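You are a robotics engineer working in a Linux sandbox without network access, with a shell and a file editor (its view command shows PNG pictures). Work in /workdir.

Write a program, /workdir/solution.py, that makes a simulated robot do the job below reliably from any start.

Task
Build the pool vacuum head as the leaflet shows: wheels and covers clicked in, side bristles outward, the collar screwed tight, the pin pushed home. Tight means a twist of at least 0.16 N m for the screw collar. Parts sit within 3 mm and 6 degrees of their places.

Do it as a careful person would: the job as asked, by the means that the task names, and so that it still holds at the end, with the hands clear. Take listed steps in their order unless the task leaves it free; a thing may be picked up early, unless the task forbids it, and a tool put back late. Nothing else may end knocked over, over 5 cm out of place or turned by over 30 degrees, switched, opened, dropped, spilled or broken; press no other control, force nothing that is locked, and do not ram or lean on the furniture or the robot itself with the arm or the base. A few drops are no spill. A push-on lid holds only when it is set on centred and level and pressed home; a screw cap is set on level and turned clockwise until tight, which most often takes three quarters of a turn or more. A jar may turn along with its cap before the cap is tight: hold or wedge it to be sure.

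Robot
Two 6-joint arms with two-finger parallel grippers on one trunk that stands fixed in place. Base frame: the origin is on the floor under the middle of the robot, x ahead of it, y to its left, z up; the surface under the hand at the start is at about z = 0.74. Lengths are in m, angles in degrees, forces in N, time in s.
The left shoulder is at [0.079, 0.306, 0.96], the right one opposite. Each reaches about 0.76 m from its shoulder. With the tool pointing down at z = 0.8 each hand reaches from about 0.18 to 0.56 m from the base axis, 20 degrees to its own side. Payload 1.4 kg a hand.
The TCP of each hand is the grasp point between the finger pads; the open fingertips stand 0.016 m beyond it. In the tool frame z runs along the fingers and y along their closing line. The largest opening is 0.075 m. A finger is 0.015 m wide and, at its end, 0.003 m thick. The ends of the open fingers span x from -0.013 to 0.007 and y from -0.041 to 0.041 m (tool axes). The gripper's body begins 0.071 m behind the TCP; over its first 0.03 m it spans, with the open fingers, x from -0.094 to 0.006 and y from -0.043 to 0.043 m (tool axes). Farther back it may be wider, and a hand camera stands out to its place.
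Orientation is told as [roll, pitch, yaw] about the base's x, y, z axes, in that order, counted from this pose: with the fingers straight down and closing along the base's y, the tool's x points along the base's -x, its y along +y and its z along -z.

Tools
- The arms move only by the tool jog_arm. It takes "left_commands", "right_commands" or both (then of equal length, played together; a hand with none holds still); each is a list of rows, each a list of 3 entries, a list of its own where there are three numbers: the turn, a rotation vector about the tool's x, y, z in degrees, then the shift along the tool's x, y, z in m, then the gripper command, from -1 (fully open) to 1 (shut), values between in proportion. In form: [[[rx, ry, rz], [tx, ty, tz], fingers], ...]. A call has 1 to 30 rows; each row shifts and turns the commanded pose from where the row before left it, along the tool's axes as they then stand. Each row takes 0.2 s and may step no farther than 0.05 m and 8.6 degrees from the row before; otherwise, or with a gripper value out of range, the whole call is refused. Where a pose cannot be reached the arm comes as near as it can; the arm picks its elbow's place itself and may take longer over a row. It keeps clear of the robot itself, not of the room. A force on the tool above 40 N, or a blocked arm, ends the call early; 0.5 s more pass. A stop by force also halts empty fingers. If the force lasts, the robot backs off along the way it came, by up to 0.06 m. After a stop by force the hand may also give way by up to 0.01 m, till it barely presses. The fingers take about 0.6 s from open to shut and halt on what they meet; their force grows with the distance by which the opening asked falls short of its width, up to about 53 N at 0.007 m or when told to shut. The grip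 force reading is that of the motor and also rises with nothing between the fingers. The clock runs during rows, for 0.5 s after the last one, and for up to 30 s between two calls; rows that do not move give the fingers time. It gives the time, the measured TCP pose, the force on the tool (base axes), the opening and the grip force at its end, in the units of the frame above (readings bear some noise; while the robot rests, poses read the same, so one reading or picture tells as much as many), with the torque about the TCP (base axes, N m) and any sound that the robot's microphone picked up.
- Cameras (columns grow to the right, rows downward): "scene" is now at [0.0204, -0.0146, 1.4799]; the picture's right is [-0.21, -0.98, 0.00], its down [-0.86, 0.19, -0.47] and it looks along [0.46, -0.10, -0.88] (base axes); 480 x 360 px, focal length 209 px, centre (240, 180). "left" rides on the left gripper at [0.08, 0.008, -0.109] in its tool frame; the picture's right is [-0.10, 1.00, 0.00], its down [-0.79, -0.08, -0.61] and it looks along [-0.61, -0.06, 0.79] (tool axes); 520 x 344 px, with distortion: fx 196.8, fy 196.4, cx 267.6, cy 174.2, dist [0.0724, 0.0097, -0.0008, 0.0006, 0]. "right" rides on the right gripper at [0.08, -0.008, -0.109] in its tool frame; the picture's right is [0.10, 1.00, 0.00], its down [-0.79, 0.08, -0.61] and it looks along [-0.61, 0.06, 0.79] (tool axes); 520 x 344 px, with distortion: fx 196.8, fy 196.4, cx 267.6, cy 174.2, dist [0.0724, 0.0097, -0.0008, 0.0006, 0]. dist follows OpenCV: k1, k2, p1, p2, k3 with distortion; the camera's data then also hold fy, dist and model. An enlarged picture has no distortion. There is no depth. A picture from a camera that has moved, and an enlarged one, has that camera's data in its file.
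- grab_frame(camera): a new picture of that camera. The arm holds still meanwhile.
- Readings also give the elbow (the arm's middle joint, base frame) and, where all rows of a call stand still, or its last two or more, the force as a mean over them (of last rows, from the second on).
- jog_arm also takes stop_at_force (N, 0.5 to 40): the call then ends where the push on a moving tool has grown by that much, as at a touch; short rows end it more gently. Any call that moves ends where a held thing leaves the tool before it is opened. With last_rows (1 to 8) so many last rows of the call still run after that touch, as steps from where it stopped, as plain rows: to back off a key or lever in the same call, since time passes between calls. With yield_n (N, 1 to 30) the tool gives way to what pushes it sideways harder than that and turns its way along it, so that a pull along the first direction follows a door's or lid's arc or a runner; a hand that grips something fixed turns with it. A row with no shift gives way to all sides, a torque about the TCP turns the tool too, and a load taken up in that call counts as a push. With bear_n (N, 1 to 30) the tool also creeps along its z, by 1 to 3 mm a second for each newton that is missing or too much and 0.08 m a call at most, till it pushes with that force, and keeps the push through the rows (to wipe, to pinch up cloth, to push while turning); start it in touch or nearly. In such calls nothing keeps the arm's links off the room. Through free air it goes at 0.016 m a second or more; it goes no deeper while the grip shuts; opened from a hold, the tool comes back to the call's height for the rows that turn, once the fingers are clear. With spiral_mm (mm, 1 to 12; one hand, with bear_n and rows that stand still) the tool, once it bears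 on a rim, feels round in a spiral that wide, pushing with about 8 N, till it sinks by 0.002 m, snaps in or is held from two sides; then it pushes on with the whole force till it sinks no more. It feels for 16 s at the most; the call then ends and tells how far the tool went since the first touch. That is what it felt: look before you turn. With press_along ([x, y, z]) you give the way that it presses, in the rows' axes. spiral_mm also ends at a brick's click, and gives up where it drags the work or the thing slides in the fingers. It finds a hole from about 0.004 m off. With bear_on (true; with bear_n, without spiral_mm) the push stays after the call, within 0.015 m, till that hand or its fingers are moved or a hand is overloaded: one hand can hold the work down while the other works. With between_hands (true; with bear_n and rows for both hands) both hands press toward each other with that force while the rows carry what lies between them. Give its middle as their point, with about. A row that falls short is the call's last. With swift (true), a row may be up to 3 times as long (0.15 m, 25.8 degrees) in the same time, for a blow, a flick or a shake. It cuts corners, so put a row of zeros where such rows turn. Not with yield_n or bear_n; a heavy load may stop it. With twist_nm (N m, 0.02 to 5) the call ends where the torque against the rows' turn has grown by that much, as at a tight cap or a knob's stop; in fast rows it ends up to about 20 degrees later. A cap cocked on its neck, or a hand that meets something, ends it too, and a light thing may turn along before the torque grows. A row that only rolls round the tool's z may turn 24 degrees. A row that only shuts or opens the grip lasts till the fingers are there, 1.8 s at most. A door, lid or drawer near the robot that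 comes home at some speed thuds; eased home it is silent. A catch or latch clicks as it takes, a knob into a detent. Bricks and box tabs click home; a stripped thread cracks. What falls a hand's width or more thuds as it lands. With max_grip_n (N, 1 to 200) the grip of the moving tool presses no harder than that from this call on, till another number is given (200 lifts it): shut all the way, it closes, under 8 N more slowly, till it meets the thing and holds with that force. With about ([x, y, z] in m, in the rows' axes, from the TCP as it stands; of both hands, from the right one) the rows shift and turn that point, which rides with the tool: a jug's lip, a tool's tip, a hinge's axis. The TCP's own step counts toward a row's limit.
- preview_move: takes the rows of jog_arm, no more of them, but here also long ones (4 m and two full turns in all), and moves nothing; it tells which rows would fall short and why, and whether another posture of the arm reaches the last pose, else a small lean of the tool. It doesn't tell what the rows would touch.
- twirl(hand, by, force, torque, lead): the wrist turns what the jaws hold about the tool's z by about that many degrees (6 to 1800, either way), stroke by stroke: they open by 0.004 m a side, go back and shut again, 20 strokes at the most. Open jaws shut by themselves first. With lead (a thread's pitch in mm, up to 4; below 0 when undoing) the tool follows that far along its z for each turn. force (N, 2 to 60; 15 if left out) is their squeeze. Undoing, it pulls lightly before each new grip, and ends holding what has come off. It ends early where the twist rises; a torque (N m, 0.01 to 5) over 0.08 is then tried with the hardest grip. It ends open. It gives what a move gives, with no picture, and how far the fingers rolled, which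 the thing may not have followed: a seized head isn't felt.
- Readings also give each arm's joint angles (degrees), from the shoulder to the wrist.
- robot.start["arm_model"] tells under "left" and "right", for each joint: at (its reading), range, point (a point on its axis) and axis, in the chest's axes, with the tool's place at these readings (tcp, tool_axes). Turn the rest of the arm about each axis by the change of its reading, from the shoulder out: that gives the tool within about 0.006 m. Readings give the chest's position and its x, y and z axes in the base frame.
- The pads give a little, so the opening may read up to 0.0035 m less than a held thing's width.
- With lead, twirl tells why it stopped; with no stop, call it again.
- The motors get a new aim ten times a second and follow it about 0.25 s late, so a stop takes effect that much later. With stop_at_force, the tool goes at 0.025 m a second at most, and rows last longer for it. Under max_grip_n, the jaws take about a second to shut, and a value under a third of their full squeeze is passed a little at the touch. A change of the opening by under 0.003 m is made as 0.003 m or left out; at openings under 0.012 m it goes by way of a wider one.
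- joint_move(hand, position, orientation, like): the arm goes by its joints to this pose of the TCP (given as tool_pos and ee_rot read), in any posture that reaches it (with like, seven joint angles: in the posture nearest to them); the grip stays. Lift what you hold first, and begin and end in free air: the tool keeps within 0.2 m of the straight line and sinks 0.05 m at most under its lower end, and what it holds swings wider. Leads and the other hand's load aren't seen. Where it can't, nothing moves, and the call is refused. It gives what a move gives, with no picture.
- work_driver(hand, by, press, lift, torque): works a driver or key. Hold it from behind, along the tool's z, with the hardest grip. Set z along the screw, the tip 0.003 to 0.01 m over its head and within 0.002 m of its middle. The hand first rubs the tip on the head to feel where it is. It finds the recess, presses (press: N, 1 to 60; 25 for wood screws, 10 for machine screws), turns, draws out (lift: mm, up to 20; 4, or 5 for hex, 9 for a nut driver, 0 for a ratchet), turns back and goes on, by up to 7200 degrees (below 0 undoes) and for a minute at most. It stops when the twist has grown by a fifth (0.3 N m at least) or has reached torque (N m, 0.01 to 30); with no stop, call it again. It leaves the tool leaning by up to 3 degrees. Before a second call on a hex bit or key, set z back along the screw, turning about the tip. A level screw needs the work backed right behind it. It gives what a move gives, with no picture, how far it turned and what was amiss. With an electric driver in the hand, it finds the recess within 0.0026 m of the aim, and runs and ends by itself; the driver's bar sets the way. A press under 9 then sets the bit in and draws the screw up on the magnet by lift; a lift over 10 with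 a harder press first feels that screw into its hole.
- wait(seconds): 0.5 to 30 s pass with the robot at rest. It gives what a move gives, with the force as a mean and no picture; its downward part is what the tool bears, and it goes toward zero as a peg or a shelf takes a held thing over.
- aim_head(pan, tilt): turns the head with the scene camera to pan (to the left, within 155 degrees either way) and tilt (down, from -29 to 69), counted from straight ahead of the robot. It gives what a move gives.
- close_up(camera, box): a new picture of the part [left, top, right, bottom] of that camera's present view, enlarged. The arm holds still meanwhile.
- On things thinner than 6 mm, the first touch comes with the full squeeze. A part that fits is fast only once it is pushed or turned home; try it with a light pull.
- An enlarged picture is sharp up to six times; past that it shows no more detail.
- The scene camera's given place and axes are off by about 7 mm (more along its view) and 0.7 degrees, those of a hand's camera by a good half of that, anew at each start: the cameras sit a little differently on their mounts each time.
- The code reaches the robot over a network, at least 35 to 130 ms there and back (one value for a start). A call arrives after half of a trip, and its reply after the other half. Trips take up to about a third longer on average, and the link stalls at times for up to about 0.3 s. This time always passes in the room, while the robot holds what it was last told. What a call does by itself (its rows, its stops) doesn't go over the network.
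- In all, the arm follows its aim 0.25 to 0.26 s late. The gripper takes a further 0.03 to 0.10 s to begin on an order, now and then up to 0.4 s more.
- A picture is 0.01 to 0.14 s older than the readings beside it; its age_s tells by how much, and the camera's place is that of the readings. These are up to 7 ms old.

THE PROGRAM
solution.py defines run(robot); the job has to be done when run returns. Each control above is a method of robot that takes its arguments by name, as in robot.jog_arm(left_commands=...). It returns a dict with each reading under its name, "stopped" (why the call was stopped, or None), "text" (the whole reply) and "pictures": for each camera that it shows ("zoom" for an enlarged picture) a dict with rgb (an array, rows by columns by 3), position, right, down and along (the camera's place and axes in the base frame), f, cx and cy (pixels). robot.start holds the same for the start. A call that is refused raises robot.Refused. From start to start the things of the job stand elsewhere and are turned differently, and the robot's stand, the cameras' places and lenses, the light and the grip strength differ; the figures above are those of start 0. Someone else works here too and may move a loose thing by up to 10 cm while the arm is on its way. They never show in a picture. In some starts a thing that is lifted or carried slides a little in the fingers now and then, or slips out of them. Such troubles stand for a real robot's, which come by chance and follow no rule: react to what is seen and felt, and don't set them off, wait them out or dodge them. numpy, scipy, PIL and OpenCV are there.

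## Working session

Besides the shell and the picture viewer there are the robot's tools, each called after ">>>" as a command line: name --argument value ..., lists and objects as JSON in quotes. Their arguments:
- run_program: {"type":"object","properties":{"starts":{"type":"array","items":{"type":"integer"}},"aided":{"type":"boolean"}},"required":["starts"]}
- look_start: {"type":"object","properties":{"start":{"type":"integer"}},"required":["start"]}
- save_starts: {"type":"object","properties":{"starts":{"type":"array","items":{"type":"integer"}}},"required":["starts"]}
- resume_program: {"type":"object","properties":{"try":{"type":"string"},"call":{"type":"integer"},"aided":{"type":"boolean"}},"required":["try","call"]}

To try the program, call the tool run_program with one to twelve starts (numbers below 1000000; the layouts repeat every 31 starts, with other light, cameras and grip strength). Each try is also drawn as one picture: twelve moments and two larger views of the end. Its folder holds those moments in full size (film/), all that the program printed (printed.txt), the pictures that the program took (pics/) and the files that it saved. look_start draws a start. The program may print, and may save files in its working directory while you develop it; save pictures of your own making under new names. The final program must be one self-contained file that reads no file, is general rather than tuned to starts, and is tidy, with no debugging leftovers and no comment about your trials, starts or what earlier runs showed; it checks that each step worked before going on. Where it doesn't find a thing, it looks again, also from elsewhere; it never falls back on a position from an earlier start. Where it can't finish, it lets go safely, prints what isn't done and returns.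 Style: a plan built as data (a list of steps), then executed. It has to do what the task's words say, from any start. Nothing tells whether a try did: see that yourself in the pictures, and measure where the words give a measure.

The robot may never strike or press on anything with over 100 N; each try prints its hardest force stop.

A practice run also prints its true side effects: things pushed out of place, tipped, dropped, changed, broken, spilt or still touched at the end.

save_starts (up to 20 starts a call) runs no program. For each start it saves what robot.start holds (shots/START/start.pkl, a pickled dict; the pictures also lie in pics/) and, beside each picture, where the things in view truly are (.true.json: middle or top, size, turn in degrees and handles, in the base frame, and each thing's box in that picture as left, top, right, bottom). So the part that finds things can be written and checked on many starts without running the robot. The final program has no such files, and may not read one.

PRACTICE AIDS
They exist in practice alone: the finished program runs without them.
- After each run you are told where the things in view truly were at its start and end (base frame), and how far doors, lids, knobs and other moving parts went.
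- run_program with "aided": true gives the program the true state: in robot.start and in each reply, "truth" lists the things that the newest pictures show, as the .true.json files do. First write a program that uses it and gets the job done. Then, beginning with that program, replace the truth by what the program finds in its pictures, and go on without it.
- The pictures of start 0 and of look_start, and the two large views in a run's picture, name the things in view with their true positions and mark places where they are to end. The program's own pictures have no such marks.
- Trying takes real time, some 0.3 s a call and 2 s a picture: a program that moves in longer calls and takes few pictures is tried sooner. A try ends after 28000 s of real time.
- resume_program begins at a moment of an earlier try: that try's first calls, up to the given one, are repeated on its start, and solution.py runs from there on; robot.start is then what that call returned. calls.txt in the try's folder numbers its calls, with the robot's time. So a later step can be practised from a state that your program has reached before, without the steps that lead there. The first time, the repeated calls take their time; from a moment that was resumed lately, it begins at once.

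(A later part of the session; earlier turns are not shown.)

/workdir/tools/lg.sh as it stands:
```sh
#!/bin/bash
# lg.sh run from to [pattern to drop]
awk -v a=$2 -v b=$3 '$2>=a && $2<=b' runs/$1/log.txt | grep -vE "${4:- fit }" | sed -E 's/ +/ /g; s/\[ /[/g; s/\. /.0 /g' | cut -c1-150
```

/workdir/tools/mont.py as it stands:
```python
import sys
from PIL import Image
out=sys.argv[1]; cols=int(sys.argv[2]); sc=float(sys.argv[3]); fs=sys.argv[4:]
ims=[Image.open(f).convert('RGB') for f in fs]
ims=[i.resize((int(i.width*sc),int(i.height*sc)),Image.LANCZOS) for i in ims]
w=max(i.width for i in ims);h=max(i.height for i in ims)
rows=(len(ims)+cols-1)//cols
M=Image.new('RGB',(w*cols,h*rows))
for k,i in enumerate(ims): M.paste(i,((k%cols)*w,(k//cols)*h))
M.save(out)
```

```bash
cd /workdir; tools/lg.sh 021_start109 2680 2935; echo; for s in 111 112; do grep -A12 "STEP 21" runs/021_start$s/log.txt | grep -v " fit " | cut -c1-150; done
```

```text
1618 2683 trim 11 [0.0 -0.4 0.0 -0.6 -0.3 -0.0 ]
1619 2683 standing 19.8 [-0.1 0.1] [0.2 0.2 -0.1]
1631 2700 trim 11 [0.0 0.8 0.0 -1.4 -0.8 -0.0 ]
1633 2702 standing 6.6 [-0.6 -0.7] [-0.6 1.1 0.1]
1633 2702 GATE 15.6 aim [-0.6 0.0 ] passed
1635 2704 standing -0.2 [0.0 -0.5] [-0.2 0.4 -0.1]
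1636 2706 press 6 [1.3 2.2 10.6]
1641 2712 SEATED fork 0.43 0.51 [0.1 -0.3 -0.9 -0.6 0.9 0.0 ] [-1.4 -2.1 -0.0 ] 
1641 2712 STATE 19
1647 2722 pull right [676.9 -209.1 746.3] [685.7 -207.8 766.7] [-69.3 -10.2 -0.0 ] [3.6 72.3 47.6 29.3 88.6 85.3]
1670 2764 take pin right 4.3 at [603.6 -222.6 745.9] w 0.0156 q [13.7 65.2 57.3 40.7 120.6 55.0 ]
1676 2772 trim 2 [0.0 -0.4 0.0 0.2 -0.7 -0.3]
1677 2774 grip 15.0 15.6 53.9
1679 2776 held 0.51 [1.0 -0.0 -1.5 0.3 0.2 -0.1] w 15.0
1679 2776 place True [422.8 83.9 801.0 ] q [41.5 51.8 73.2 32.8 66.2 -44.3]
1683 2783 standing 39.9 [-2.4 110.9] [-0.8 -0.4 -0.1]
1686 2786 deck 0.44 [-0.2 -2.6 1.7 -0.2 -1.2 0.3]
1686 2786 standing 34.5 [10.9 0.1] [0.5 0.7 -1.3]
1691 2794 trim 5 [1.3 -0.3 0.0 0.1 0.0 -0.1]
1692 2794 standing 37.4 [7.6 -0.5] [-0.1 1.4 -1.2]
1693 2795 trim 1 [1.8 -0.4 0.0 0.4 0.0 0.0 ]
1695 2797 held 0.49 [0.1 0.1 0.9 0.5 2.6 0.8] w 15.0
1695 2797 standing 27.0 [-1.2 -2.7] [-2.7 1.1 -0.6]
1697 2800 standing 19.7 [0.2 -1.9] [-0.2 0.0 0.2]
1697 2800 GATE 29 aim [0.0 0.] passed
1700 2804 standing 14.9 [-0.5 -2.6] [-0.8 0.4 -0.1]
1700 2804 light 6 9.0
1705 2809 deck 0.49 [-0.0 -3.9 1.1 0.2 -1.0 0.1]
1705 2809 SEATED pin 0.46 0.56 [0.6 -16.9 -0.2 0.7 0.8 0.3] [0.5 -14.3 -3.0 ] 
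1705 2809 STATE 20
1705 2809 STEP 21 push the pin home real 6460 cpu 316
1711 2822 deck 0.36 [-0.9 1.8 1.0 0.1 1.9 0.2]
1714 2824 trim 0 [0.0 -0.6 0.0 -0.4 -0.3 0.2]
1716 2827 squeeze at [2.4 0.9 4.5 0.2 -0.2 0.7] [-0.3 -2.0 0.8]
1718 2834 squeeze 8 w 27.2 6.6
1719 2836 squeeze 30 w 26.7 32.1
1721 2840 TROUBLE Trouble('the pin does not go home') 
1729 2851 deck 0.53 [2.4 -3.5 -0.5 -0.1 0.9 0.6]
1732 2854 deck 0.33 [-1.2 2.7 -0.3 -0.3 -0.7 -0.4]
1733 2856 trim 1 [0.0 0.5 0.0 -0.0 -1.3 1.0 ]
1735 2858 squeeze at [0.5 1.2 2.3 0.1 -0.2 0.5] [-1.6 -2.4 0.3]
1737 2866 squeeze 8 w 34.3 6.2
1738 2868 squeeze 30 w 33.8 29.5
1740 2872 TROUBLE Trouble('the pin does not go home') 
1748 2883 deck 0.37 [-0.1 -5.8 1.2 0.3 1.6 0.5]
1751 2886 deck 0.39 [-0.3 1.9 -0.6 -0.3 -1.1 -0.3]
1757 2894 trim 6 [0.0 0.8 0.0 0.4 1.3 0.6]
1759 2896 deck 0.38 [0.5 0.3 -0.4 -0.0 0.0 0.0 ]
1759 2896 squeeze at [-0.8 -0.2 0.6 -0.1 0.2 0.0 ] [2.0 2.8 -0.3]
1761 2905 squeeze 8 w 72.2 6.9
1762 2907 squeeze 30 w 34.5 23.4
1764 2911 TROUBLE Trouble('the pin does not go home') 
1772 2922 deck 0.34 [2.1 -0.5 1.9 0.3 -1.0 0.1]
1775 2925 deck 0.32 [-1.1 -1.9 -0.0 -0.0 -0.0 0.6]
1775 2925 trim 0 [0.0 0.6 0.0 0.7 0.3 -0.8]
1778 2928 deck 0.22 [-1.7 1.3 0.2 0.0 -0.0 0.1]
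1778 2928 TROUBLE Lost('the deck is not where it was') 

1443  2383 STEP 21 push the pin home real 5792 cpu 197
1452  2400 trim 1 [ 0.  -0.5  0.  -1.4  0.  -0.1]
1454  2402 squeeze at [ 1.3  1.   1.5  0.3 -0.1  0.1] [0.8 2.2 1.2]
1456  2411 squeeze 8 w 53.9 8.7
1457  2412 squeeze 30 w 53.7 27.2
1459  2416 STATE 21
1459  2416 STEP 22 take the hands clear real 5886 cpu 197
1462  2428 STATE 22
1474  2466 STEP 21 push the pin home real 5546 cpu 202
1480  2480 deck 0.48 [ 0.  -3.2  0.8  0.2  1.   0. ]
1483  2484 trim 1 [0.  0.8 0.  1.  0.7 0.3]
1485  2486 deck 0.39 [ 0.6  1.6 -0.3 -0.1 -0.   0.2]
1485  2486 squeeze at [ 0.8 -1.   1.   0.2 -0.1 -0.1] [-0.7 -0.6 -0.6]
1487  2494 squeeze 8 w 54.2 7.5
1488  2496 squeeze 30 w 53.8 27.6
1490  2500 STATE 21
1490  2500 STEP 22 take the hands clear real 5627 cpu 203
1493  2511 STATE 22
```

```bash
cd /workdir; ls runs/021_start109/ov | tail -45 | tr '\n' ' '; grep -E "fit " runs/021_start109/log.txt | tail -3; ls runs/021_start109; ls runs/021_start109/pics | wc -l
```

```text
523_deck_glimpse.jpg 524_held_pin.jpg 525_deck_deck.jpg 526_seated_pin.jpg 527_deck_deck.jpg 528_deck_deck.jpg 529_deck_glimpse.jpg 530_deck_deck.jpg 531_deck_glimpse.jpg 532_deck_deck.jpg 533_deck_glimpse.jpg 534_deck_deck.jpg 535_deck_deck.jpg 536_deck_glimpse.jpg 537_deck_deck.jpg 538_deck_glimpse.jpg 539_deck_deck.jpg 540_deck_glimpse.jpg 541_deck_deck.jpg 542_deck_deck.jpg 543_deck_glimpse.jpg 544_deck_deck.jpg 545_deck_deck.jpg 546_deck_glimpse.jpg 547_deck_deck.jpg 548_deck_deck.jpg 549_deck_deck.jpg 550_deck_deck.jpg 551_deck_glimpse.jpg 552_deck_glimpse.jpg 553_deck_deck.jpg 554_deck_deck.jpg 555_deck_deck.jpg 556_deck_deck.jpg 557_deck_deck.jpg 558_deck_glimpse.jpg 559_deck_deck.jpg 560_deck_glimpse.jpg 561_deck_deck.jpg 562_deck_deck.jpg 563_deck_deck.jpg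 564_deck_deck.jpg 565_deck_glimpse.jpg 566_deck_deck.jpg 567_deck_deck.jpg 1697  2800    fit 522 held pin 0.52 [423.5  82.6 788.4]
1700  2804    fit 524 held pin 0.48 [422.   87.9 787.7]
1705  2809    fit 526 seated pin 0.46 [422.5  82.  791.6]
calls.txt
data.pkl
film
film.png
log.txt
ov
pics
printed.txt
solution.py
state
1198
```

```bash
cd /workdir; o=runs/021_start109/ov; python tools/mont.py tmp/m.png 3 1 $o/526* $o/530* $o/532* $o/542* $o/551* $o/560*
```

```text
(no output)
```

View /workdir/tmp/m.png

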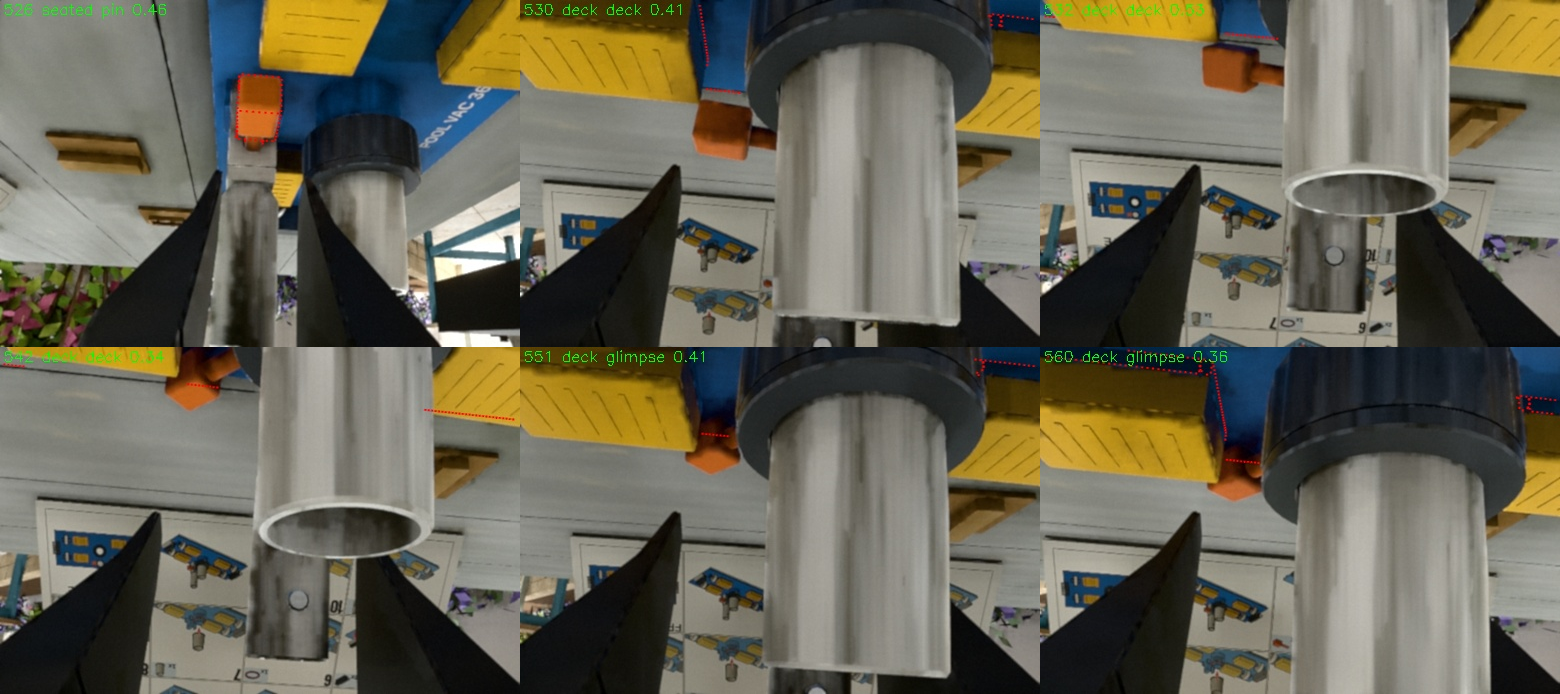

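```bash
cd /workdir; tools/lg.sh 021_start104 1862 2960 " fit |trim|held" | awk 'NR<45 || NR>230' | head -110; grep -c GATE runs/021_start104/log.txt
```

```text
1055 1862 STATE 18
1064 1879 take fork right 0.9 at [528.6 -148.9 800.1] w 0.028 q [15.4 51.3 62.4 49.1 83.1 -17.2]
1072 1892 grip 27.0 28.0 50.7
1074 1894 place True [418.1 40.1 857.1] q [40.1 48.9 63.0 50.4 85.7 -7.9]
1078 1899 standing 94.9 [-0.9 -5.2] [-0.3 1.4 -0.1]
1081 1903 standing 50.9 [1.7 2.1] [0.1 -0.3 -0.1]
1085 1908 standing 51.0 [1.7 1.6] [0.0 -0.3 -0.0 ]
1087 1910 standing 42.2 [-0.5 -0.2] [-0.5 0.3 0.1]
1087 1910 INSIST
1090 1913 standing 39.2 [-2.2 -1.2] [-0.5 0.6 0.2]
1090 1913 GATE 44 aim [0.0 0.] passed
1093 1916 standing 21.5 [-0.8 -0.0 ] [-0.3 0.0 -0.1]
1106 1934 standing 20.9 [1.6 0.1] [-0.2 -0.4 -0.2]
1120 1954 standing 16.0 [0.5 -0.7] [-0.4 -0.1 -0.2]
1120 1954 INSIST
1123 1957 standing 15.9 [0.5 -0.6] [-0.3 -0.0 -0.1]
1123 1957 GATE 15.6 aim [0.0 0.] BLOCKED farther -0.2
1135 1973 standing 19.6 [1.1 0.1] [0.1 -0.2 -0.1]
1149 1993 standing 16.0 [0.6 -0.5] [0.2 0.2 0.2]
1149 1993 INSIST
1152 1996 standing 16.3 [0.5 -0.5] [0.2 0.2 0.4]
1152 1996 GATE 15.6 aim [-0.4 0.0 ] BLOCKED farther -0.6
1165 2013 standing 19.8 [0.9 0.3] [0.8 0.3 0.0 ]
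1179 2033 standing 16.3 [0.6 0.2] [1.0 0.4 -0.1]
1179 2033 INSIST
1182 2036 standing 16.0 [0.6 0.1] [1.0 0.4 -0.1]
1182 2036 GATE 15.6 aim [-0.6 0.0 ] BLOCKED farther -0.9
1195 2054 standing 18.6 [0.8 0.6] [1.6 0.3 -0.1]
1209 2073 standing 19.2 [1.6 0.8] [1.9 -0.1 -0.3]
1209 2073 INSIST
1212 2076 standing 19.3 [1.4 0.5] [1.7 -0.1 -0.4]
1212 2076 GATE 15.6 aim [-0.2 0.0 ] BLOCKED farther -2.8
1225 2094 standing 17.8 [2.3 1.5] [1.8 -0.5 -0.2]
1239 2113 standing 17.8 [2.4 1.7] [1.8 -0.9 -0.0 ]
1239 2113 INSIST
1242 2116 standing 17.7 [2.4 1.8] [1.6 -0.9 -0.5]
1242 2116 GATE 15.6 aim [-1.0 0.] BLOCKED farther -4.3
1255 2134 standing 17.1 [3.2 2.5] [1.6 -1.4 -0.4]
1269 2154 standing 21.2 [5.0 2.9] [1.9 -1.6 0.1]
1269 2154 INSIST
1272 2156 standing 20.8 [4.7 2.6] [2.0 -1.7 0.0 ]
1272 2156 GATE 15.6 aim [0.2 0.2] BLOCKED farther -6.3
1285 2174 standing 20.1 [4.1 3.6] [2.2 -1.4 -0.3]
1299 2194 standing 19.7 [4.1 3.8] [2.1 -1.4 -0.2]
50
```

```bash
cd /workdir; for s in 93 96 98 104 109 111 112; do echo "== $s"; awk '/STEP 19/,/STEP 20/' runs/021_start$s/log.txt | grep -E "GATE|take|place" | sed -E 's/ +/ /g; s/\[ /[/g' | awk '{ $1=""; $2=""; print}' | sed 's/ GATE //; s/aim //; s/BLOCKED farther/B/; s/passed/ok/' | tr '\n' ';' | cut -c1-1100; echo; done
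```

```text
== 93
  take fork right 0.8 at [504.7 -341.2 800.6] w 0.028 q [-5.4 47.1 69.3 61.9 99.5 56. ];  place True [390.8 -146.1 860.4] q [23.4 27.2 98. 54.4 100.3 68.3]; 44 [0. 0.] ok; 15.6 [0. 0.] B -0.6; 15.6 [-0.4 0. ] B -0.3; 15.6 [0.4 0. ] B -0.8; 15.6 [0. 0.] B -0.5; 15.6 [-1. 0.] B -0.7; 15.6 [0.8 0.2] B -0.7; 15.6 [-1.2 0. ] B -0.2; 15.6 [0.6 -0.2] B -0.6; 15.6 [-0.8 -0.4] ok;

== 96
  take fork right 0.9 at [239.6 -562.1 801.8] w 0.028 q [-58.9 11.5 123.5 37.8 71.7 -71. ];  place True [407.4 27.8 859.5] q [43.9 41.3 75.4 42. 89.4 4. ]; 44 [0. 0.] ok; 15.6 [0. 0.] B 0.2; 15.6 [-0.2 0. ] B 0.1; 15.6 [-0.6 0. ] B -1.8; 15.6 [0.2 0. ] B -3.8; 15.6 [-0.8 0. ] B -5.8; 15.6 [0.4 0. ] B -7.8; 15.6 [-0.8 0. ] B -9.8; 15.6 [0.2 -0.2] B -11.8; 15.6 [-1.2 0. ] B -13.9; 15.6 [-0.2 0.4] B -16.1; 15.6 [0.8 -0.4] B -18.3; 15.6 [-1.4 0. ] B -20.5; 15.6 [-0.4 -0.6] B -22.7; 15.6 [1.4 -0.4] B -25.1; 15.6 [0.6 0.4] B -27.5; 15.6 [-1.6 0. ] B -30.0; 15.6 [-0.6 0.8] B -32.6; 15.6 [1.8 -0.6] B -35.2; 15.6 [0.4 -0.8] B -37.9; 15.6 [-2. 0.] ok;

== 98
  take fork left 0.9 at [275.3 95.9 800.9] w 0.028 q [40.6 16.4 117.5 49.9 70.3 -97. ];  place True [464.3 85.1 858.7] q [27.6 39.1 79.9 44.3 82.8 -18. ]; 44 [0. 0.] ok; 15.6 [0. 0.] B -0.7; 15.6 [-0.2 0. ] B -1.1; 15.6 [0.4 0. ] B -1.0; 15.6 [-0.6 0. ] B -1.1; 15.6 [-0.8 0. ] B -1.0; 15.6 [0. 0.] B -1.2; 15.6 [-0.4 -0.2] B -0.7; 15.6 [0.2 -0.4] B -1.0; 15.6 [-1. -0.4] B -0.4; 15.6 [-0.2 0.6] ok;

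== 104
  take fork right 0.9 at [528.6 -148.9 800.1] w 0.028 q [15.4 51.3 62.4 49.1 83.1 -17.2];  place True [418.1 40.1 857.1] q [40.1 48.9 63. 50.4 85.7 -7.9]; 44 [0. 0.] ok; 15.6 [0. 0.] B -0.2; 15.6 [-0.4 0. ] B -0.6; 15.6 [-0.6 0. ] B -0.9; 15.6 [-0.2 0. ] B -2.8; 15.6 [-1. 0.] B -4.3; 15.6 [0.2 0.2] B -6.3; 15.6 [-1. 0.] B -8.4; 15.6 [1.2 0. ] B -10.6; 15.6 [0. 0.] B -12.6; 15.6 [-1.2 0. ] B -14.5; 15.6 [1.2 0.2] B -16.7; 15.6 [0.2 0.4] B -19.0; 15.6 [-0.6 -0.6] B -21.4; 15.6 [-1.6 0. ] B -23.7; 15.6 [1.4 -0.2] B -25.3; 15.6 [0.6 0.6] B -27.0; 15.6 [-0.6 0.8] B -29.2; 15.6 [-1.8 0. ] B -30.9; 15.6 [1.6 -0.6] B -33.2; 15.6 [0.2 -1. ] B -35.6; 15.6 [-1.2 -0.8] B -37.9; 15.6 [-2.4 0. ] B -37.8; 15.6 [1. 1.] ok;  take fork left 0.9 at [398.3 -20.8 802.2] w 0.028 q [42.1 48.2 67.7 52.6 99.8 31.4];

== 109
  take fork right 2.2 at [498.9 -443.1 802.5] w 0.028 q [-23.9 41.3 80.7 47.6 63.5 -67.3];  place True [422. 121.5 859.3] q [49.1 52.4 58. 42. 92.8 2.6]; 44 [0. 0.] ok; 15.6 [0. 0.] B -0.3; 15.6 [-0.4 0. ] B -0.6; 15.6 [-0.6 0. ] ok;

== 111
  take fork right 0.9 at [562.9 -432.8 802.6] w 0.028 q [-15.9 50.8 63.1 48.2 89.6 -2.9];  place True [401.8 34.4 858.6] q [43.5 41.7 74.6 46.2 88.5 -4.1]; 44 [0. 0.] ok; 15.6 [0. 0.] B -0.4; 15.6 [-0.2 0. ] ok;

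== 112
  take fork right 0.9 at [343.5 -596.2 800.8] w 0.028 q [-43. 32.7 93.6 44.9 109.2 63.1];  place True [493.8 -111.9 858.7] q [23.1 41.9 74.6 46.1 84.1 -18.1]; 44 [0. 0.] ok; 15.6 [0. 0.] B -0.3; 15.6 [-0.4 0. ] ok;
```

```bash
cd /workdir; for s in 93 96 98 104 109 111 112; do echo "== $s"; awk '/STEP 19/,/STEP 20/' runs/021_start$s/log.txt | grep -E "standing|GATE" | sed -E 's/ +/ /g; s/\[ /[/g; s/\. /.0 /g; s/ \]/]/g' | awk '/standing/{a=b;b=c;c=$4" "$5" "$6" "$7" "$8" "$9} /GATE 15/{print a " > " b " > " c "   " $6,$7,$8}' | head -10; done; cat dev/p5.py | head -30
```

```text
== 93
21.0 [3.4 0.5] [0.6 -0.8 0.2] > 16.7 [0.3 0.2] [0.5 0.0 0.1] > 16.7 [0.4 0.1] [0.5 -0.1 0.1]   [0.0 0.] BLOCKED
19.5 [1.8 0.3] [0.7 -0.5 0.1] > 15.4 [-0.2 -0.1] [0.6 0.2 -0.0] > 15.0 [-0.5 0.1] [1.3 1.0 -0.1]   [-0.4 0.0] BLOCKED
20.7 [2.8 0.4] [0.8 -0.7 0.4] > 16.5 [0.9 0.1] [1.0 0.5 0.1] > 16.4 [1.0 -0.1] [0.5 -0.1 0.1]   [0.4 0.0] BLOCKED
20.9 [3.1 0.4] [1.4 -0.0 -0.2] > 15.2 [0.1 0.2] [1.3 1.1 -0.1] > 15.1 [0.1 0.2] [1.5 1.2 0.0]   [0.0 0.] BLOCKED
20.3 [1.5 0.4] [0.8 -0.4 0.3] > 15.8 [-0.3 -0.1] [0.6 0.2 -0.2] > 16.0 [-0.5 0.0] [0.7 0.1 -0.3]   [-1.0 0.] BLOCKED
20.0 [3.5 0.5] [1.4 -0.1 -0.1] > 15.6 [1.9 0.1] [1.3 0.5 0.1] > 15.7 [2.0 0.1] [1.4 0.4 -0.0]   [0.8 0.2] BLOCKED
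18.8 [0.7 0.3] [1.7 0.6 0.1] > 14.8 [-1.1 0.1] [1.7 1.3 -0.3] > 14.7 [-1.3 0.3] [1.9 1.3 -0.3]   [-1.2 0.0] BLOCKED
20.5 [3.0 0.3] [1.7 -0.0 -0.1] > 16.0 [1.1 0.3] [1.5 0.5 0.1] > 16.2 [0.9 0.5] [1.6 0.5 0.2]   [0.6 -0.2] BLOCKED
16.2 [0.9 0.5] [1.6 0.5 0.2] > 19.5 [1.3 0.5] [1.6 0.1 -0.1] > 6.6 [-0.4 0.2] [0.7 0.7 -0.1]   [-0.8 -0.4] passed
== 96
20.7 [1.8 0.3] [0.1 -0.6 -0.2] > 15.1 [1.2 0.0] [-0.2 -0.1 -0.1] > 15.2 [1.2 -0.0] [-0.2 -0.2 -0.2]   [0.0 0.] BLOCKED
20.4 [1.6 0.1] [0.6 0.2 0.1] > 15.5 [0.8 0.4] [0.7 0.7 -0.1] > 15.9 [0.7 0.1] [0.7 0.7 -0.0]   [-0.2 0.0] BLOCKED
19.0 [0.4 0.3] [0.9 0.6 0.0] > 18.6 [0.5 0.4] [1.0 0.8 0.0] > 18.5 [0.4 0.2] [1.0 0.8 -0.1]   [-0.6 0.0] BLOCKED
20.9 [2.0 1.4] [1.3 0.5 -0.1] > 19.5 [1.2 1.6] [1.4 0.8 -0.0] > 19.9 [1.0 1.3] [1.4 0.7 -0.1]   [0.2 0.0] BLOCKED
19.8 [0.8 2.5] [1.4 1.0 0.1] > 19.2 [0.9 2.7] [1.4 1.0 0.2] > 19.0 [0.8 2.6] [1.4 1.0 0.2]   [-0.8 0.0] BLOCKED
21.6 [2.2 3.4] [1.6 0.6 -0.3] > 19.5 [2.3 3.7] [1.6 0.4 -0.0] > 19.5 [2.1 3.6] [1.5 0.4 -0.1]   [0.4 0.0] BLOCKED
20.4 [-0.3 4.6] [1.8 0.7 0.3] > 18.8 [-0.0 4.8] [1.6 0.8 0.4] > 18.9 [-0.2 4.6] [1.6 0.7 0.2]   [-0.8 0.0] BLOCKED
19.7 [1.9 5.8] [1.8 0.0 0.2] > 19.5 [2.1 6.2] [2.1 -0.1 0.1] > 19.1 [2.1 6.0] [2.1 -0.1 -0.1]   [0.2 -0.2] BLOCKED
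18.8 [3.0 6.9] [2.2 -1.1 -0.2] > 18.9 [3.4 7.2] [2.3 -1.7 -0.3] > 19.1 [3.3 7.2] [2.3 -1.8 -0.4]   [-1.2 0.0] BLOCKED
19.4 [3.9 7.9] [2.8 -2.5 -0.5] > 19.5 [4.4 8.5] [2.8 -3.4 -0.4] > 19.5 [4.3 8.2] [2.7 -3.5 -0.4]   [-0.2 0.4] BLOCKED
== 98
21.3 [2.6 -0.2] [-0.5 -0.3 -0.2] > 15.8 [0.8 0.1] [0.7 1.3 0.1] > 16.7 [0.8 0.1] [-0.4 0.3 0.0]   [0.0 0.] BLOCKED
18.9 [1.2 0.0] [0.6 1.0 0.3] > 15.2 [1.2 -0.1] [0.8 1.5 0.1] > 16.3 [1.2 0.2] [-0.4 0.5 -0.2]   [-0.2 0.0] BLOCKED
18.8 [1.5 -0.3] [0.4 1.1 0.3] > 15.1 [1.3 0.0] [0.8 1.5 -0.1] > 15.4 [0.9 0.8] [1.0 1.6 -0.1]   [0.4 0.0] BLOCKED
20.0 [1.8 -0.5] [0.5 1.3 0.3] > 16.1 [0.9 -0.2] [0.7 2.1 -0.1] > 15.7 [1.0 -0.3] [0.6 2.0 0.1]   [-0.6 0.0] BLOCKED
20.6 [1.1 -0.5] [0.5 1.8 -0.1] > 14.6 [-1.5 0.4] [0.8 2.8 -0.2] > 15.4 [-1.1 -0.0] [-0.6 1.7 -0.2]   [-0.8 0.0] BLOCKED
19.2 [1.6 -0.0] [0.5 2.0 0.0] > 15.7 [0.6 0.6] [0.8 2.6 0.2] > 15.9 [0.7 0.7] [0.9 2.5 0.2]   [0.0 0.] BLOCKED
20.8 [1.6 -0.0] [0.5 2.3 -0.1] > 14.8 [-1.5 0.7] [0.8 3.3 0.2] > 14.9 [-1.4 0.6] [0.7 3.2 0.2]   [-0.4 -0.2] BLOCKED
20.6 [2.5 0.0] [0.6 2.4 0.4] > 15.9 [0.6 0.5] [0.7 3.2 -0.1] > 16.0 [0.8 0.4] [0.8 3.2 -0.3]   [0.2 -0.4] BLOCKED
21.9 [1.2 -0.7] [-0.9 2.1 -0.1] > 14.5 [-1.5 0.6] [0.8 4.0 -0.1] > 14.8 [-1.5 0.8] [0.9 4.0 -0.0]   [-1.0 -0.4] BLOCKED
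14.8 [-1.5 0.8] [0.9 4.0 -0.0] > 20.2 [2.0 -0.4] [-0.9 2.2 0.2] > 7.3 [-0.8 1.3] [1.1 4.4 0.1]   [-0.2 0.6] passed
== 104
20.9 [1.6 0.1] [-0.2 -0.4 -0.2] > 16.0 [0.5 -0.7] [-0.4 -0.1 -0.2] > 15.9 [0.5 -0.6] [-0.3 -0.0 -0.1]   [0.0 0.] BLOCKED
19.6 [1.1 0.1] [0.1 -0.2 -0.1] > 16.0 [0.6 -0.5] [0.2 0.2 0.2] > 16.3 [0.5 -0.5] [0.2 0.2 0.4]   [-0.4 0.0] BLOCKED
19.8 [0.9 0.3] [0.8 0.3 0.0] > 16.3 [0.6 0.2] [1.0 0.4 -0.1] > 16.0 [0.6 0.1] [1.0 0.4 -0.1]   [-0.6 0.0] BLOCKED
18.6 [0.8 0.6] [1.6 0.3 -0.1] > 19.2 [1.6 0.8] [1.9 -0.1 -0.3] > 19.3 [1.4 0.5] [1.7 -0.1 -0.4]   [-0.2 0.0] BLOCKED
17.8 [2.3 1.5] [1.8 -0.5 -0.2] > 17.8 [2.4 1.7] [1.8 -0.9 -0.0] > 17.7 [2.4 1.8] [1.6 -0.9 -0.5]   [-1.0 0.] BLOCKED
17.1 [3.2 2.5] [1.6 -1.4 -0.4] > 21.2 [5.0 2.9] [1.9 -1.6 0.1] > 20.8 [4.7 2.6] [2.0 -1.7 0.0]   [0.2 0.2] BLOCKED
20.1 [4.1 3.6] [2.2 -1.4 -0.3] > 19.7 [4.1 3.8] [2.1 -1.4 -0.2] > 19.7 [4.0 3.7] [2.1 -1.4 -0.2]   [-1.0 0.] BLOCKED
19.0 [4.9 4.4] [2.2 -2.1 -0.2] > 18.8 [5.2 4.8] [2.2 -2.5 -0.2] > 19.1 [5.0 4.7] [2.2 -2.4 -0.2]   [1.2 0.0] BLOCKED
18.1 [6.3 6.0] [2.3 -3.0 -0.1] > 18.2 [6.4 6.2] [2.2 -2.9 -0.2] > 18.3 [6.3 6.2] [2.3 -3.1 -0.2]   [0.0 0.] BLOCKED
17.9 [7.3 7.4] [2.3 -3.1 -0.2] > 18.1 [7.5 7.6] [2.3 -3.5 -0.2] > 18.2 [7.4 7.5] [2.3 -3.5 -0.3]   [-1.2 0.0] BLOCKED
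== 109
21.3 [1.4 0.3] [1.2 -1.6 -0.2] > 15.8 [0.5 -0.7] [-0.1 -0.3 0.1] > 16.0 [0.5 -0.8] [-0.2 -0.1 0.0]   [0.0 0.] BLOCKED
19.2 [0.9 0.2] [0.1 -0.1 -0.2] > 15.6 [0.4 -0.5] [-0.1 0.3 -0.0] > 15.9 [0.3 -0.6] [-0.1 0.1 0.1]   [-0.4 0.0] BLOCKED
15.9 [0.3 -0.6] [-0.1 0.1 0.1] > 19.8 [-0.1 0.1] [0.2 0.2 -0.1] > 6.6 [-0.6 -0.7] [-0.6 1.1 0.1]   [-0.6 0.0] passed
== 111
20.9 [2.4 -0.1] [-0.4 -0.9 0.2] > 16.0 [1.8 -0.6] [-0.9 -0.5 0.2] > 16.2 [1.7 -0.7] [-0.8 -0.5 0.2]   [0.0 0.] BLOCKED
16.2 [1.7 -0.7] [-0.8 -0.5 0.2] > 18.6 [1.0 0.4] [-0.6 -0.3 -0.3] > 11.2 [-0.7 -1.0] [-0.7 -0.1 0.3]   [-0.2 0.0] passed
== 112
20.7 [2.4 -0.0] [-0.4 -0.8 0.0] > 16.1 [0.6 -0.8] [-0.5 -0.1 -0.1] > 16.1 [0.7 -0.6] [-0.5 -0.1 -0.1]   [0.0 0.] BLOCKED
16.1 [0.7 -0.6] [-0.5 -0.1 -0.1] > 19.6 [1.1 0.3] [-0.3 -0.4 -0.2] > 7.7 [-0.2 -0.7] [-0.9 0.6 -0.1]   [-0.4 0.0] passed
import re,glob,numpy as np
np.set_printoptions(precision=1,suppress=True,linewidth=230)
for f in sorted(glob.glob('../runs/020*/log.txt')):
    on=False; S=[]; B={44:[],15:[]}; P={44:[],15:[]}; tr=0
    for l in open(f):
        if 'STEP 19' in l: on=True
        if 'STEP 20' in l: on=False
        if not on: continue
        if 'TRIAL' in l: tr=int(l.split()[-1])
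        if 'RESULT' in l: tr=6
        if 'standing' in l: S.append([float(x) for x in re.findall(r'-?\d+\.\d*',l.split('standing')[1])])
        if 'GATE' in l:
            g=int(float(l.split()[3]))
            if g==44 or tr%2==0: (B if 'BLOCKED' in l else P)[g].append(S[-1])
    print(f[8:19])
    for g,i in((44,2),(15,1)):
        for n,X in(('block',B),('pass ',P)): print('  ',g,n,' '.join('%.1f(%.1f)'%(s[i],s[5]) for s in sorted(X[g],key=lambda s:s[i])))
```

```bash
cd /workdir; grep -E "STEP|SEATED|TROUBLE|HEARD" runs/021_start111/log.txt | sed -E 's/ +/ /g; s/\[ /[/g' | cut -c1-150 | sed -n '14,60p'
```

```text
 350 579 STEP 7 fit the weight no. 3 real 1332 cpu 74
 394 642 SEATED weight 0.74 0.75 [-0.3 -0.2 -0.4 1. -1.7 -0.3] [-0.3 -0.4 0.1] 
 394 642 STEP 8 fit the weight no. 4 real 1475 cpu 79
 429 696 SEATED weight 0.67 0.72 [-0.3 0.2 -0.8 -0.6 0. -0.4] [-0.3 1.4 0.1] 
 429 696 STEP 9 fit the cover no. 1 real 1576 cpu 85
 508 816 HEARD snap
 511 823 STEP 10 fit the cover no. 2 real 1863 cpu 91
 565 902 HEARD snap
 568 909 STEP 11 fit the cover no. 3 real 2066 cpu 96
 602 955 HEARD snap
 605 962 STEP 12 fit the cover no. 4 real 2175 cpu 100
 665 1066 HEARD snap
 668 1072 STEP 13 fit the brush no. 1 real 2364 cpu 109
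 730 1177 SEATED brush 0.53 0.52 [-0.2 -0.2 0.4 -1.6 -0.1 -0.1] [-0.3 -0.5 1. ] 
 730 1177 STEP 14 fit the brush no. 2 real 2606 cpu 120
 773 1240 SEATED brush 0.50 0.50 [0.1 0.1 1.7 1.2 -0.4 -0.1] [0.1 0.2 1.7] 
 773 1240 STEP 15 fit the ring real 2749 cpu 124
 818 1308 SEATED ring 0.60 0.60 [-0.2 0.2 0.7 -2.2 0.6 -0. ] [-0.1 0.6 1.3] 
 818 1308 STEP 16 fit the swivel real 2871 cpu 130
 859 1372 SEATED swivel 0.60 0.61 [-0.2 0.1 0.5 0.8 -0.8 0. ] [-0.3 0.1 0.4] 
 859 1372 STEP 17 fit the collar real 2984 cpu 134
 905 1443 SEATED collar 0.56 0.56 [-0.1 -0.1 9. 0.2 -0.7 0. ] [-0.1 -0.3 9.3] 
 905 1443 STEP 18 screw the collar tight real 3133 cpu 140
 928 1485 SEATED collar 0.54 0.55 [-0.4 -0.3 8.2 0. -1.1 -0. ] [-0.5 -0.6 8.6] 
 939 1512 SEATED collar 0.55 0.56 [-0.3 -0.2 7.5 -0. -0.8 0. ] [-0.4 -0.3 7.6] 
 948 1535 SEATED collar 0.53 0.54 [-0.4 -0.3 6.8 -0. -1.3 -0. ] [-0.6 -0.6 7.3] 
 958 1562 SEATED collar 0.57 0.58 [-0.3 -0.2 5.9 0.1 -0.6 0. ] [-0.3 -0.4 6.2] 
 968 1591 SEATED collar 0.53 0.55 [-0.3 -0.2 5. 0.2 -1.2 -0. ] [-0.6 -0.4 5.4] 
 979 1617 SEATED collar 0.56 0.56 [-0.2 -0.3 4.4 -0.1 -1. 0. ] [-0.4 -0.5 4.7] 
 991 1645 SEATED collar 0.58 0.58 [-0.3 -0.2 3.4 0.1 -0.5 0. ] [-0.3 -0.3 3.5] 
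1011 1675 SEATED collar 0.48 0.46 [-0.4 -0.1 3.2 0.1 -0.7 0. ] [-0.5 -0.8 4.1] 
1025 1708 SEATED collar 0.48 0.48 [-0.3 -0.4 2.7 -1.8 -1.4 -0. ] [-0.4 -0.6 3. ] 
1044 1748 SEATED collar 0.51 0.51 [-0.3 -0.3 1.8 -1.8 -0.9 0. ] [-0.4 -0.6 2.2] 
1056 1775 SEATED collar 0.51 0.51 [-0.4 -0.3 0.9 -1.9 -1. -0. ] [-0.5 -0.6 1.3] 
1069 1807 SEATED collar 0.46 0.45 [-0.3 -0.3 0.1 -1.8 -0.3 0. ] [-0.4 -0.8 0.7] 
1090 1852 TROUBLE Lost('the deck is not where it was') 
1111 1887 TROUBLE Lost('the deck is not where it was') 
1166 1994 HEARD pop
1170 2003 TROUBLE Lost('the deck is not where it was') 
1228 2097 SEATED collar 0.57 0.57 [-0. 0. -0. -1.8 -1. -0. ] [-0. 0.1 -0.1] pop
1229 2100 STEP 19 fit the fork real 5025 cpu 177
1323 2224 SEATED fork 0.47 0.49 [-0.6 0.8 -0.1 -0.7 0.3 -0.2] [-0.3 1.2 -0.6] 
1323 2224 STEP 20 fit the pin real 5412 cpu 183
1328 2234 TROUBLE Lost('the pin is not where it was') 
1443 2383 SEATED pin 0.51 0.58 [0. -19.4 -0.1 1.1 -0. 0.1] [0. -16.9 -2.4] 
1443 2383 STEP 21 push the pin home real 5792 cpu 197
1459 2416 STEP 22 take the hands clear real 5886 cpu 197
```

View /workdir/runs/021_start111/film.png

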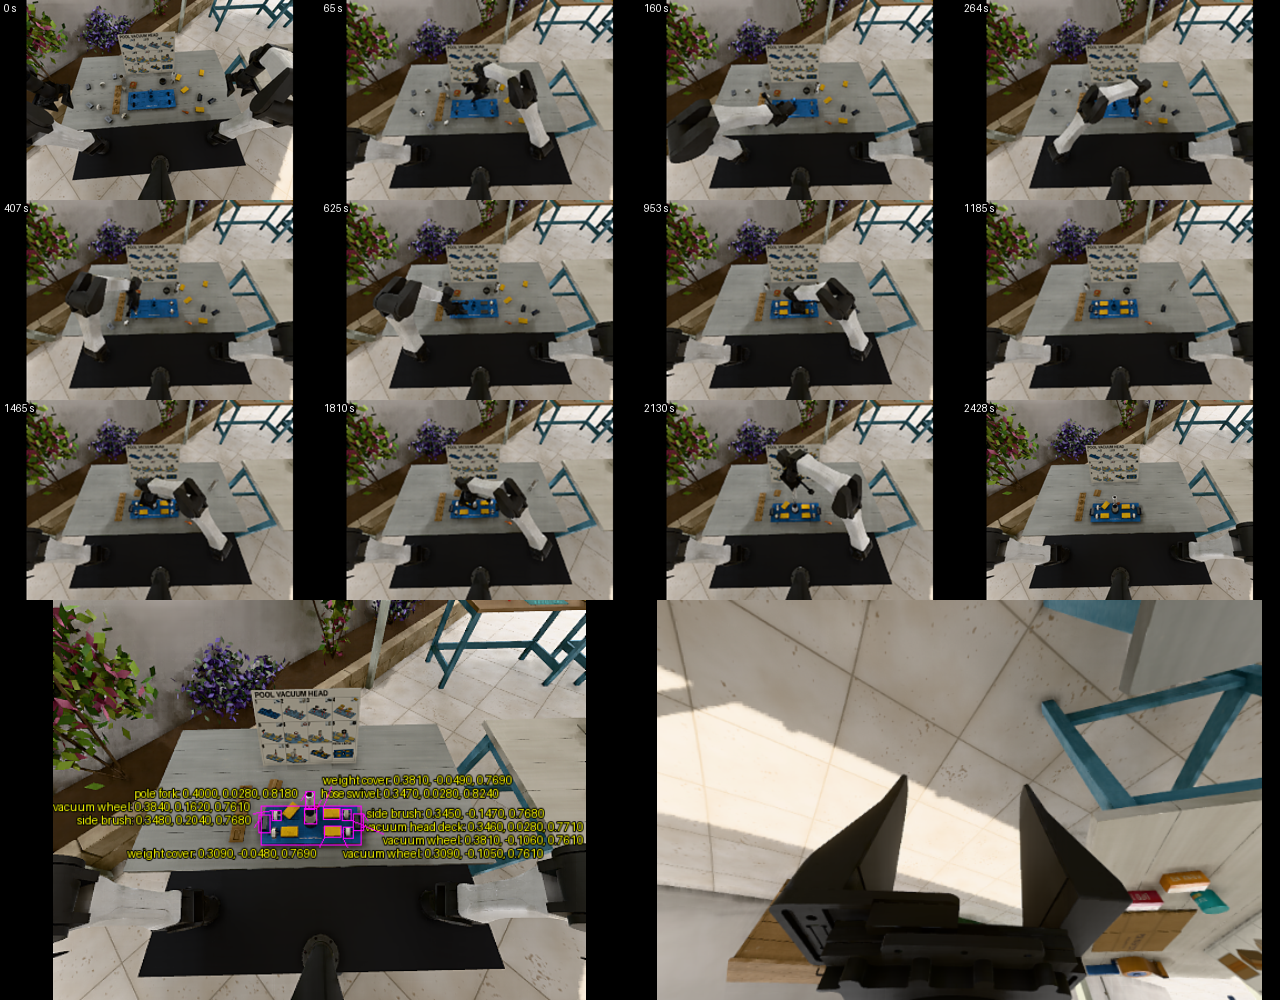

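```bash
cd /workdir; tools/lg.sh 021_start111 1440 1490; echo ...; tools/lg.sh 021_start111 1770 2100
```

```text
 905 1443 SEATED collar 0.56 0.56 [-0.1 -0.1 9.0 0.2 -0.7 0.0 ] [-0.1 -0.3 9.3] 
 905 1443 STATE 17
 905 1443 STEP 18 screw the collar tight real 3133 cpu 140
 905 1443 best hold -3.1 11 right [46.7 51.9 67.3 53.1 83.5 -26.3] [44.6 52.0 66.9 59.9 97.2 70.9]
 916 1459 trim 3 [0.0 1.5 0.0 -0.1 -1.1 0.5]
 919 1462 trim 1 [0.0 -0.2 0.0 -1.0 0.3 0.0 ]
 922 1475 stroke 0 False w 55.0 [-1.5 1.5 -1.1 -0.2 0.1 -99.8] [0.09, -0.14, 0.02] [-8.0 -7.5 -0.6]
 928 1485 SEATED collar 0.54 0.55 [-0.4 -0.3 8.2 0.0 -1.1 -0.0 ] [-0.5 -0.6 8.6] 
 928 1485 deck moved [-1.0 0.8 -0.0 0.0 0.2 0.1]
 928 1485 trim 0 [0.0 0.2 0.0 -0.0 -0.9 0.1]
...
1056 1775 SEATED collar 0.51 0.51 [-0.4 -0.3 0.9 -1.9 -1.0 -0.0 ] [-0.5 -0.6 1.3] 
1056 1775 deck moved [-0.4 0.3 0.1 -0.1 0.2 0.0 ]
1061 1784 trim 5 [0.0 0.1 0.0 1.3 0.5 0.1]
1064 1798 stroke 11 False w 54.3 [-0.8 -0.4 -1.3 0.3 -1.1 -98.6] [0.3, -0.05, 0.27] [-2.7 -5.3 -0.2]
1069 1807 SEATED collar 0.46 0.45 [-0.3 -0.3 0.1 -1.8 -0.3 0.0 ] [-0.4 -0.8 0.7] 
1069 1807 deck moved [1.0 -0.4 -0.2 0.1 -0.1 -0.2]
1081 1825 trim 11 [0.0 2.8 0.0 39.1 8.0 0.3]
1084 1842 stroke 12 False w 0.0 [1.7 -35.7 -1.1 7.1 2.4 -102.2] [-0.06, 0.22, 0.06] [1.7 -2.7 1.7]
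1090 1852 deck 0.26 [-4.2 6.0 -18.3 1.9 -1.3 -2.1]
1090 1852 TROUBLE Lost('the deck is not where it was') 
1105 1868 best hold -3.1 11 right [46.1 51.7 67.6 53.0 83.2 -26.5] [44.0 51.8 67.3 59.8 96.9 70.6]
1111 1887 deck 0.28 [-3.8 5.6 -20.0 0.3 2.2 -1.6]
1111 1887 TROUBLE Lost('the deck is not where it was') 
1125 1900 best hold -3.1 11 right [46.1 51.7 67.6 53.0 83.2 -26.5] [44.0 51.8 67.3 59.8 96.9 70.6]
1131 1921 deck 0.28 [-3.2 4.9 -19.2 -0.1 1.9 -1.5]
1134 1924 deck 0.33 [0.5 1.1 2.1 0.7 1.9 0.0 ]
1146 1949 trim 11 [0.0 15.0 0.0 -6.2 -0.3 0.2]
1149 1951 deck 0.30 [-0.8 1.5 -0.2 0.4 0.2 0.2]
1161 1979 trim 11 [0.0 27.0 0.0 -10.4 -0.4 0.4]
1164 1993 stroke 0 False w 0.2 [20.0 6.6 -20.6 0.4 5.8 -101.1] [0.13, -0.08, 0.06] [0.8 -1.2 -0.6]
1166 1994 HEARD pop
1170 2003 deck 0.16 [-16.0 -1.5 0.8 -0.6 -1.3 1.9]
1170 2003 TROUBLE Lost('the deck is not where it was') 
1185 2018 best hold -3.1 11 right [49.3 44.9 79.8 53.3 78.1 -73.3] [47.1 45.1 79.6 47.9 92.3 24.0 ]
1205 2057 trim 11 [0.0 1.6 0.0 3.2 -0.3 0.3]
1219 2076 trim 11 [0.0 0.3 0.0 3.0 0.1 -1.1]
1221 2087 KEYS {'stopped in row 29 (right hand)': 'the torque grew by the amount asked; the commanded pose is now the measured one'}
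1221 2087 STOPPED stopped in row 29 (right hand): the torque grew by the amount asked; the commanded pose is now the measured one | time: 2086.8 left_
1223 2089 resists [-0.1 -0.0 0.0 0.0 -0.1 0.2] [0.09, 0.05, 0.48]
1223 2089 stroke 0 True w 54.3 [-1.0 -0.2 -0.7 -1.7 -1.0 -62.5] [0.09, 0.05, 0.48] [-0.8 -0.9 0.2]
1228 2097 SEATED collar 0.57 0.57 [-0.0 0.0 -0.0 -1.8 -1.0 -0.0 ] [-0.0 0.1 -0.1] pop
1228 2097 deck moved [-0.4 0.7 -0.0 0.1 -0.1 -0.4]
1229 2100 STATE 18
```

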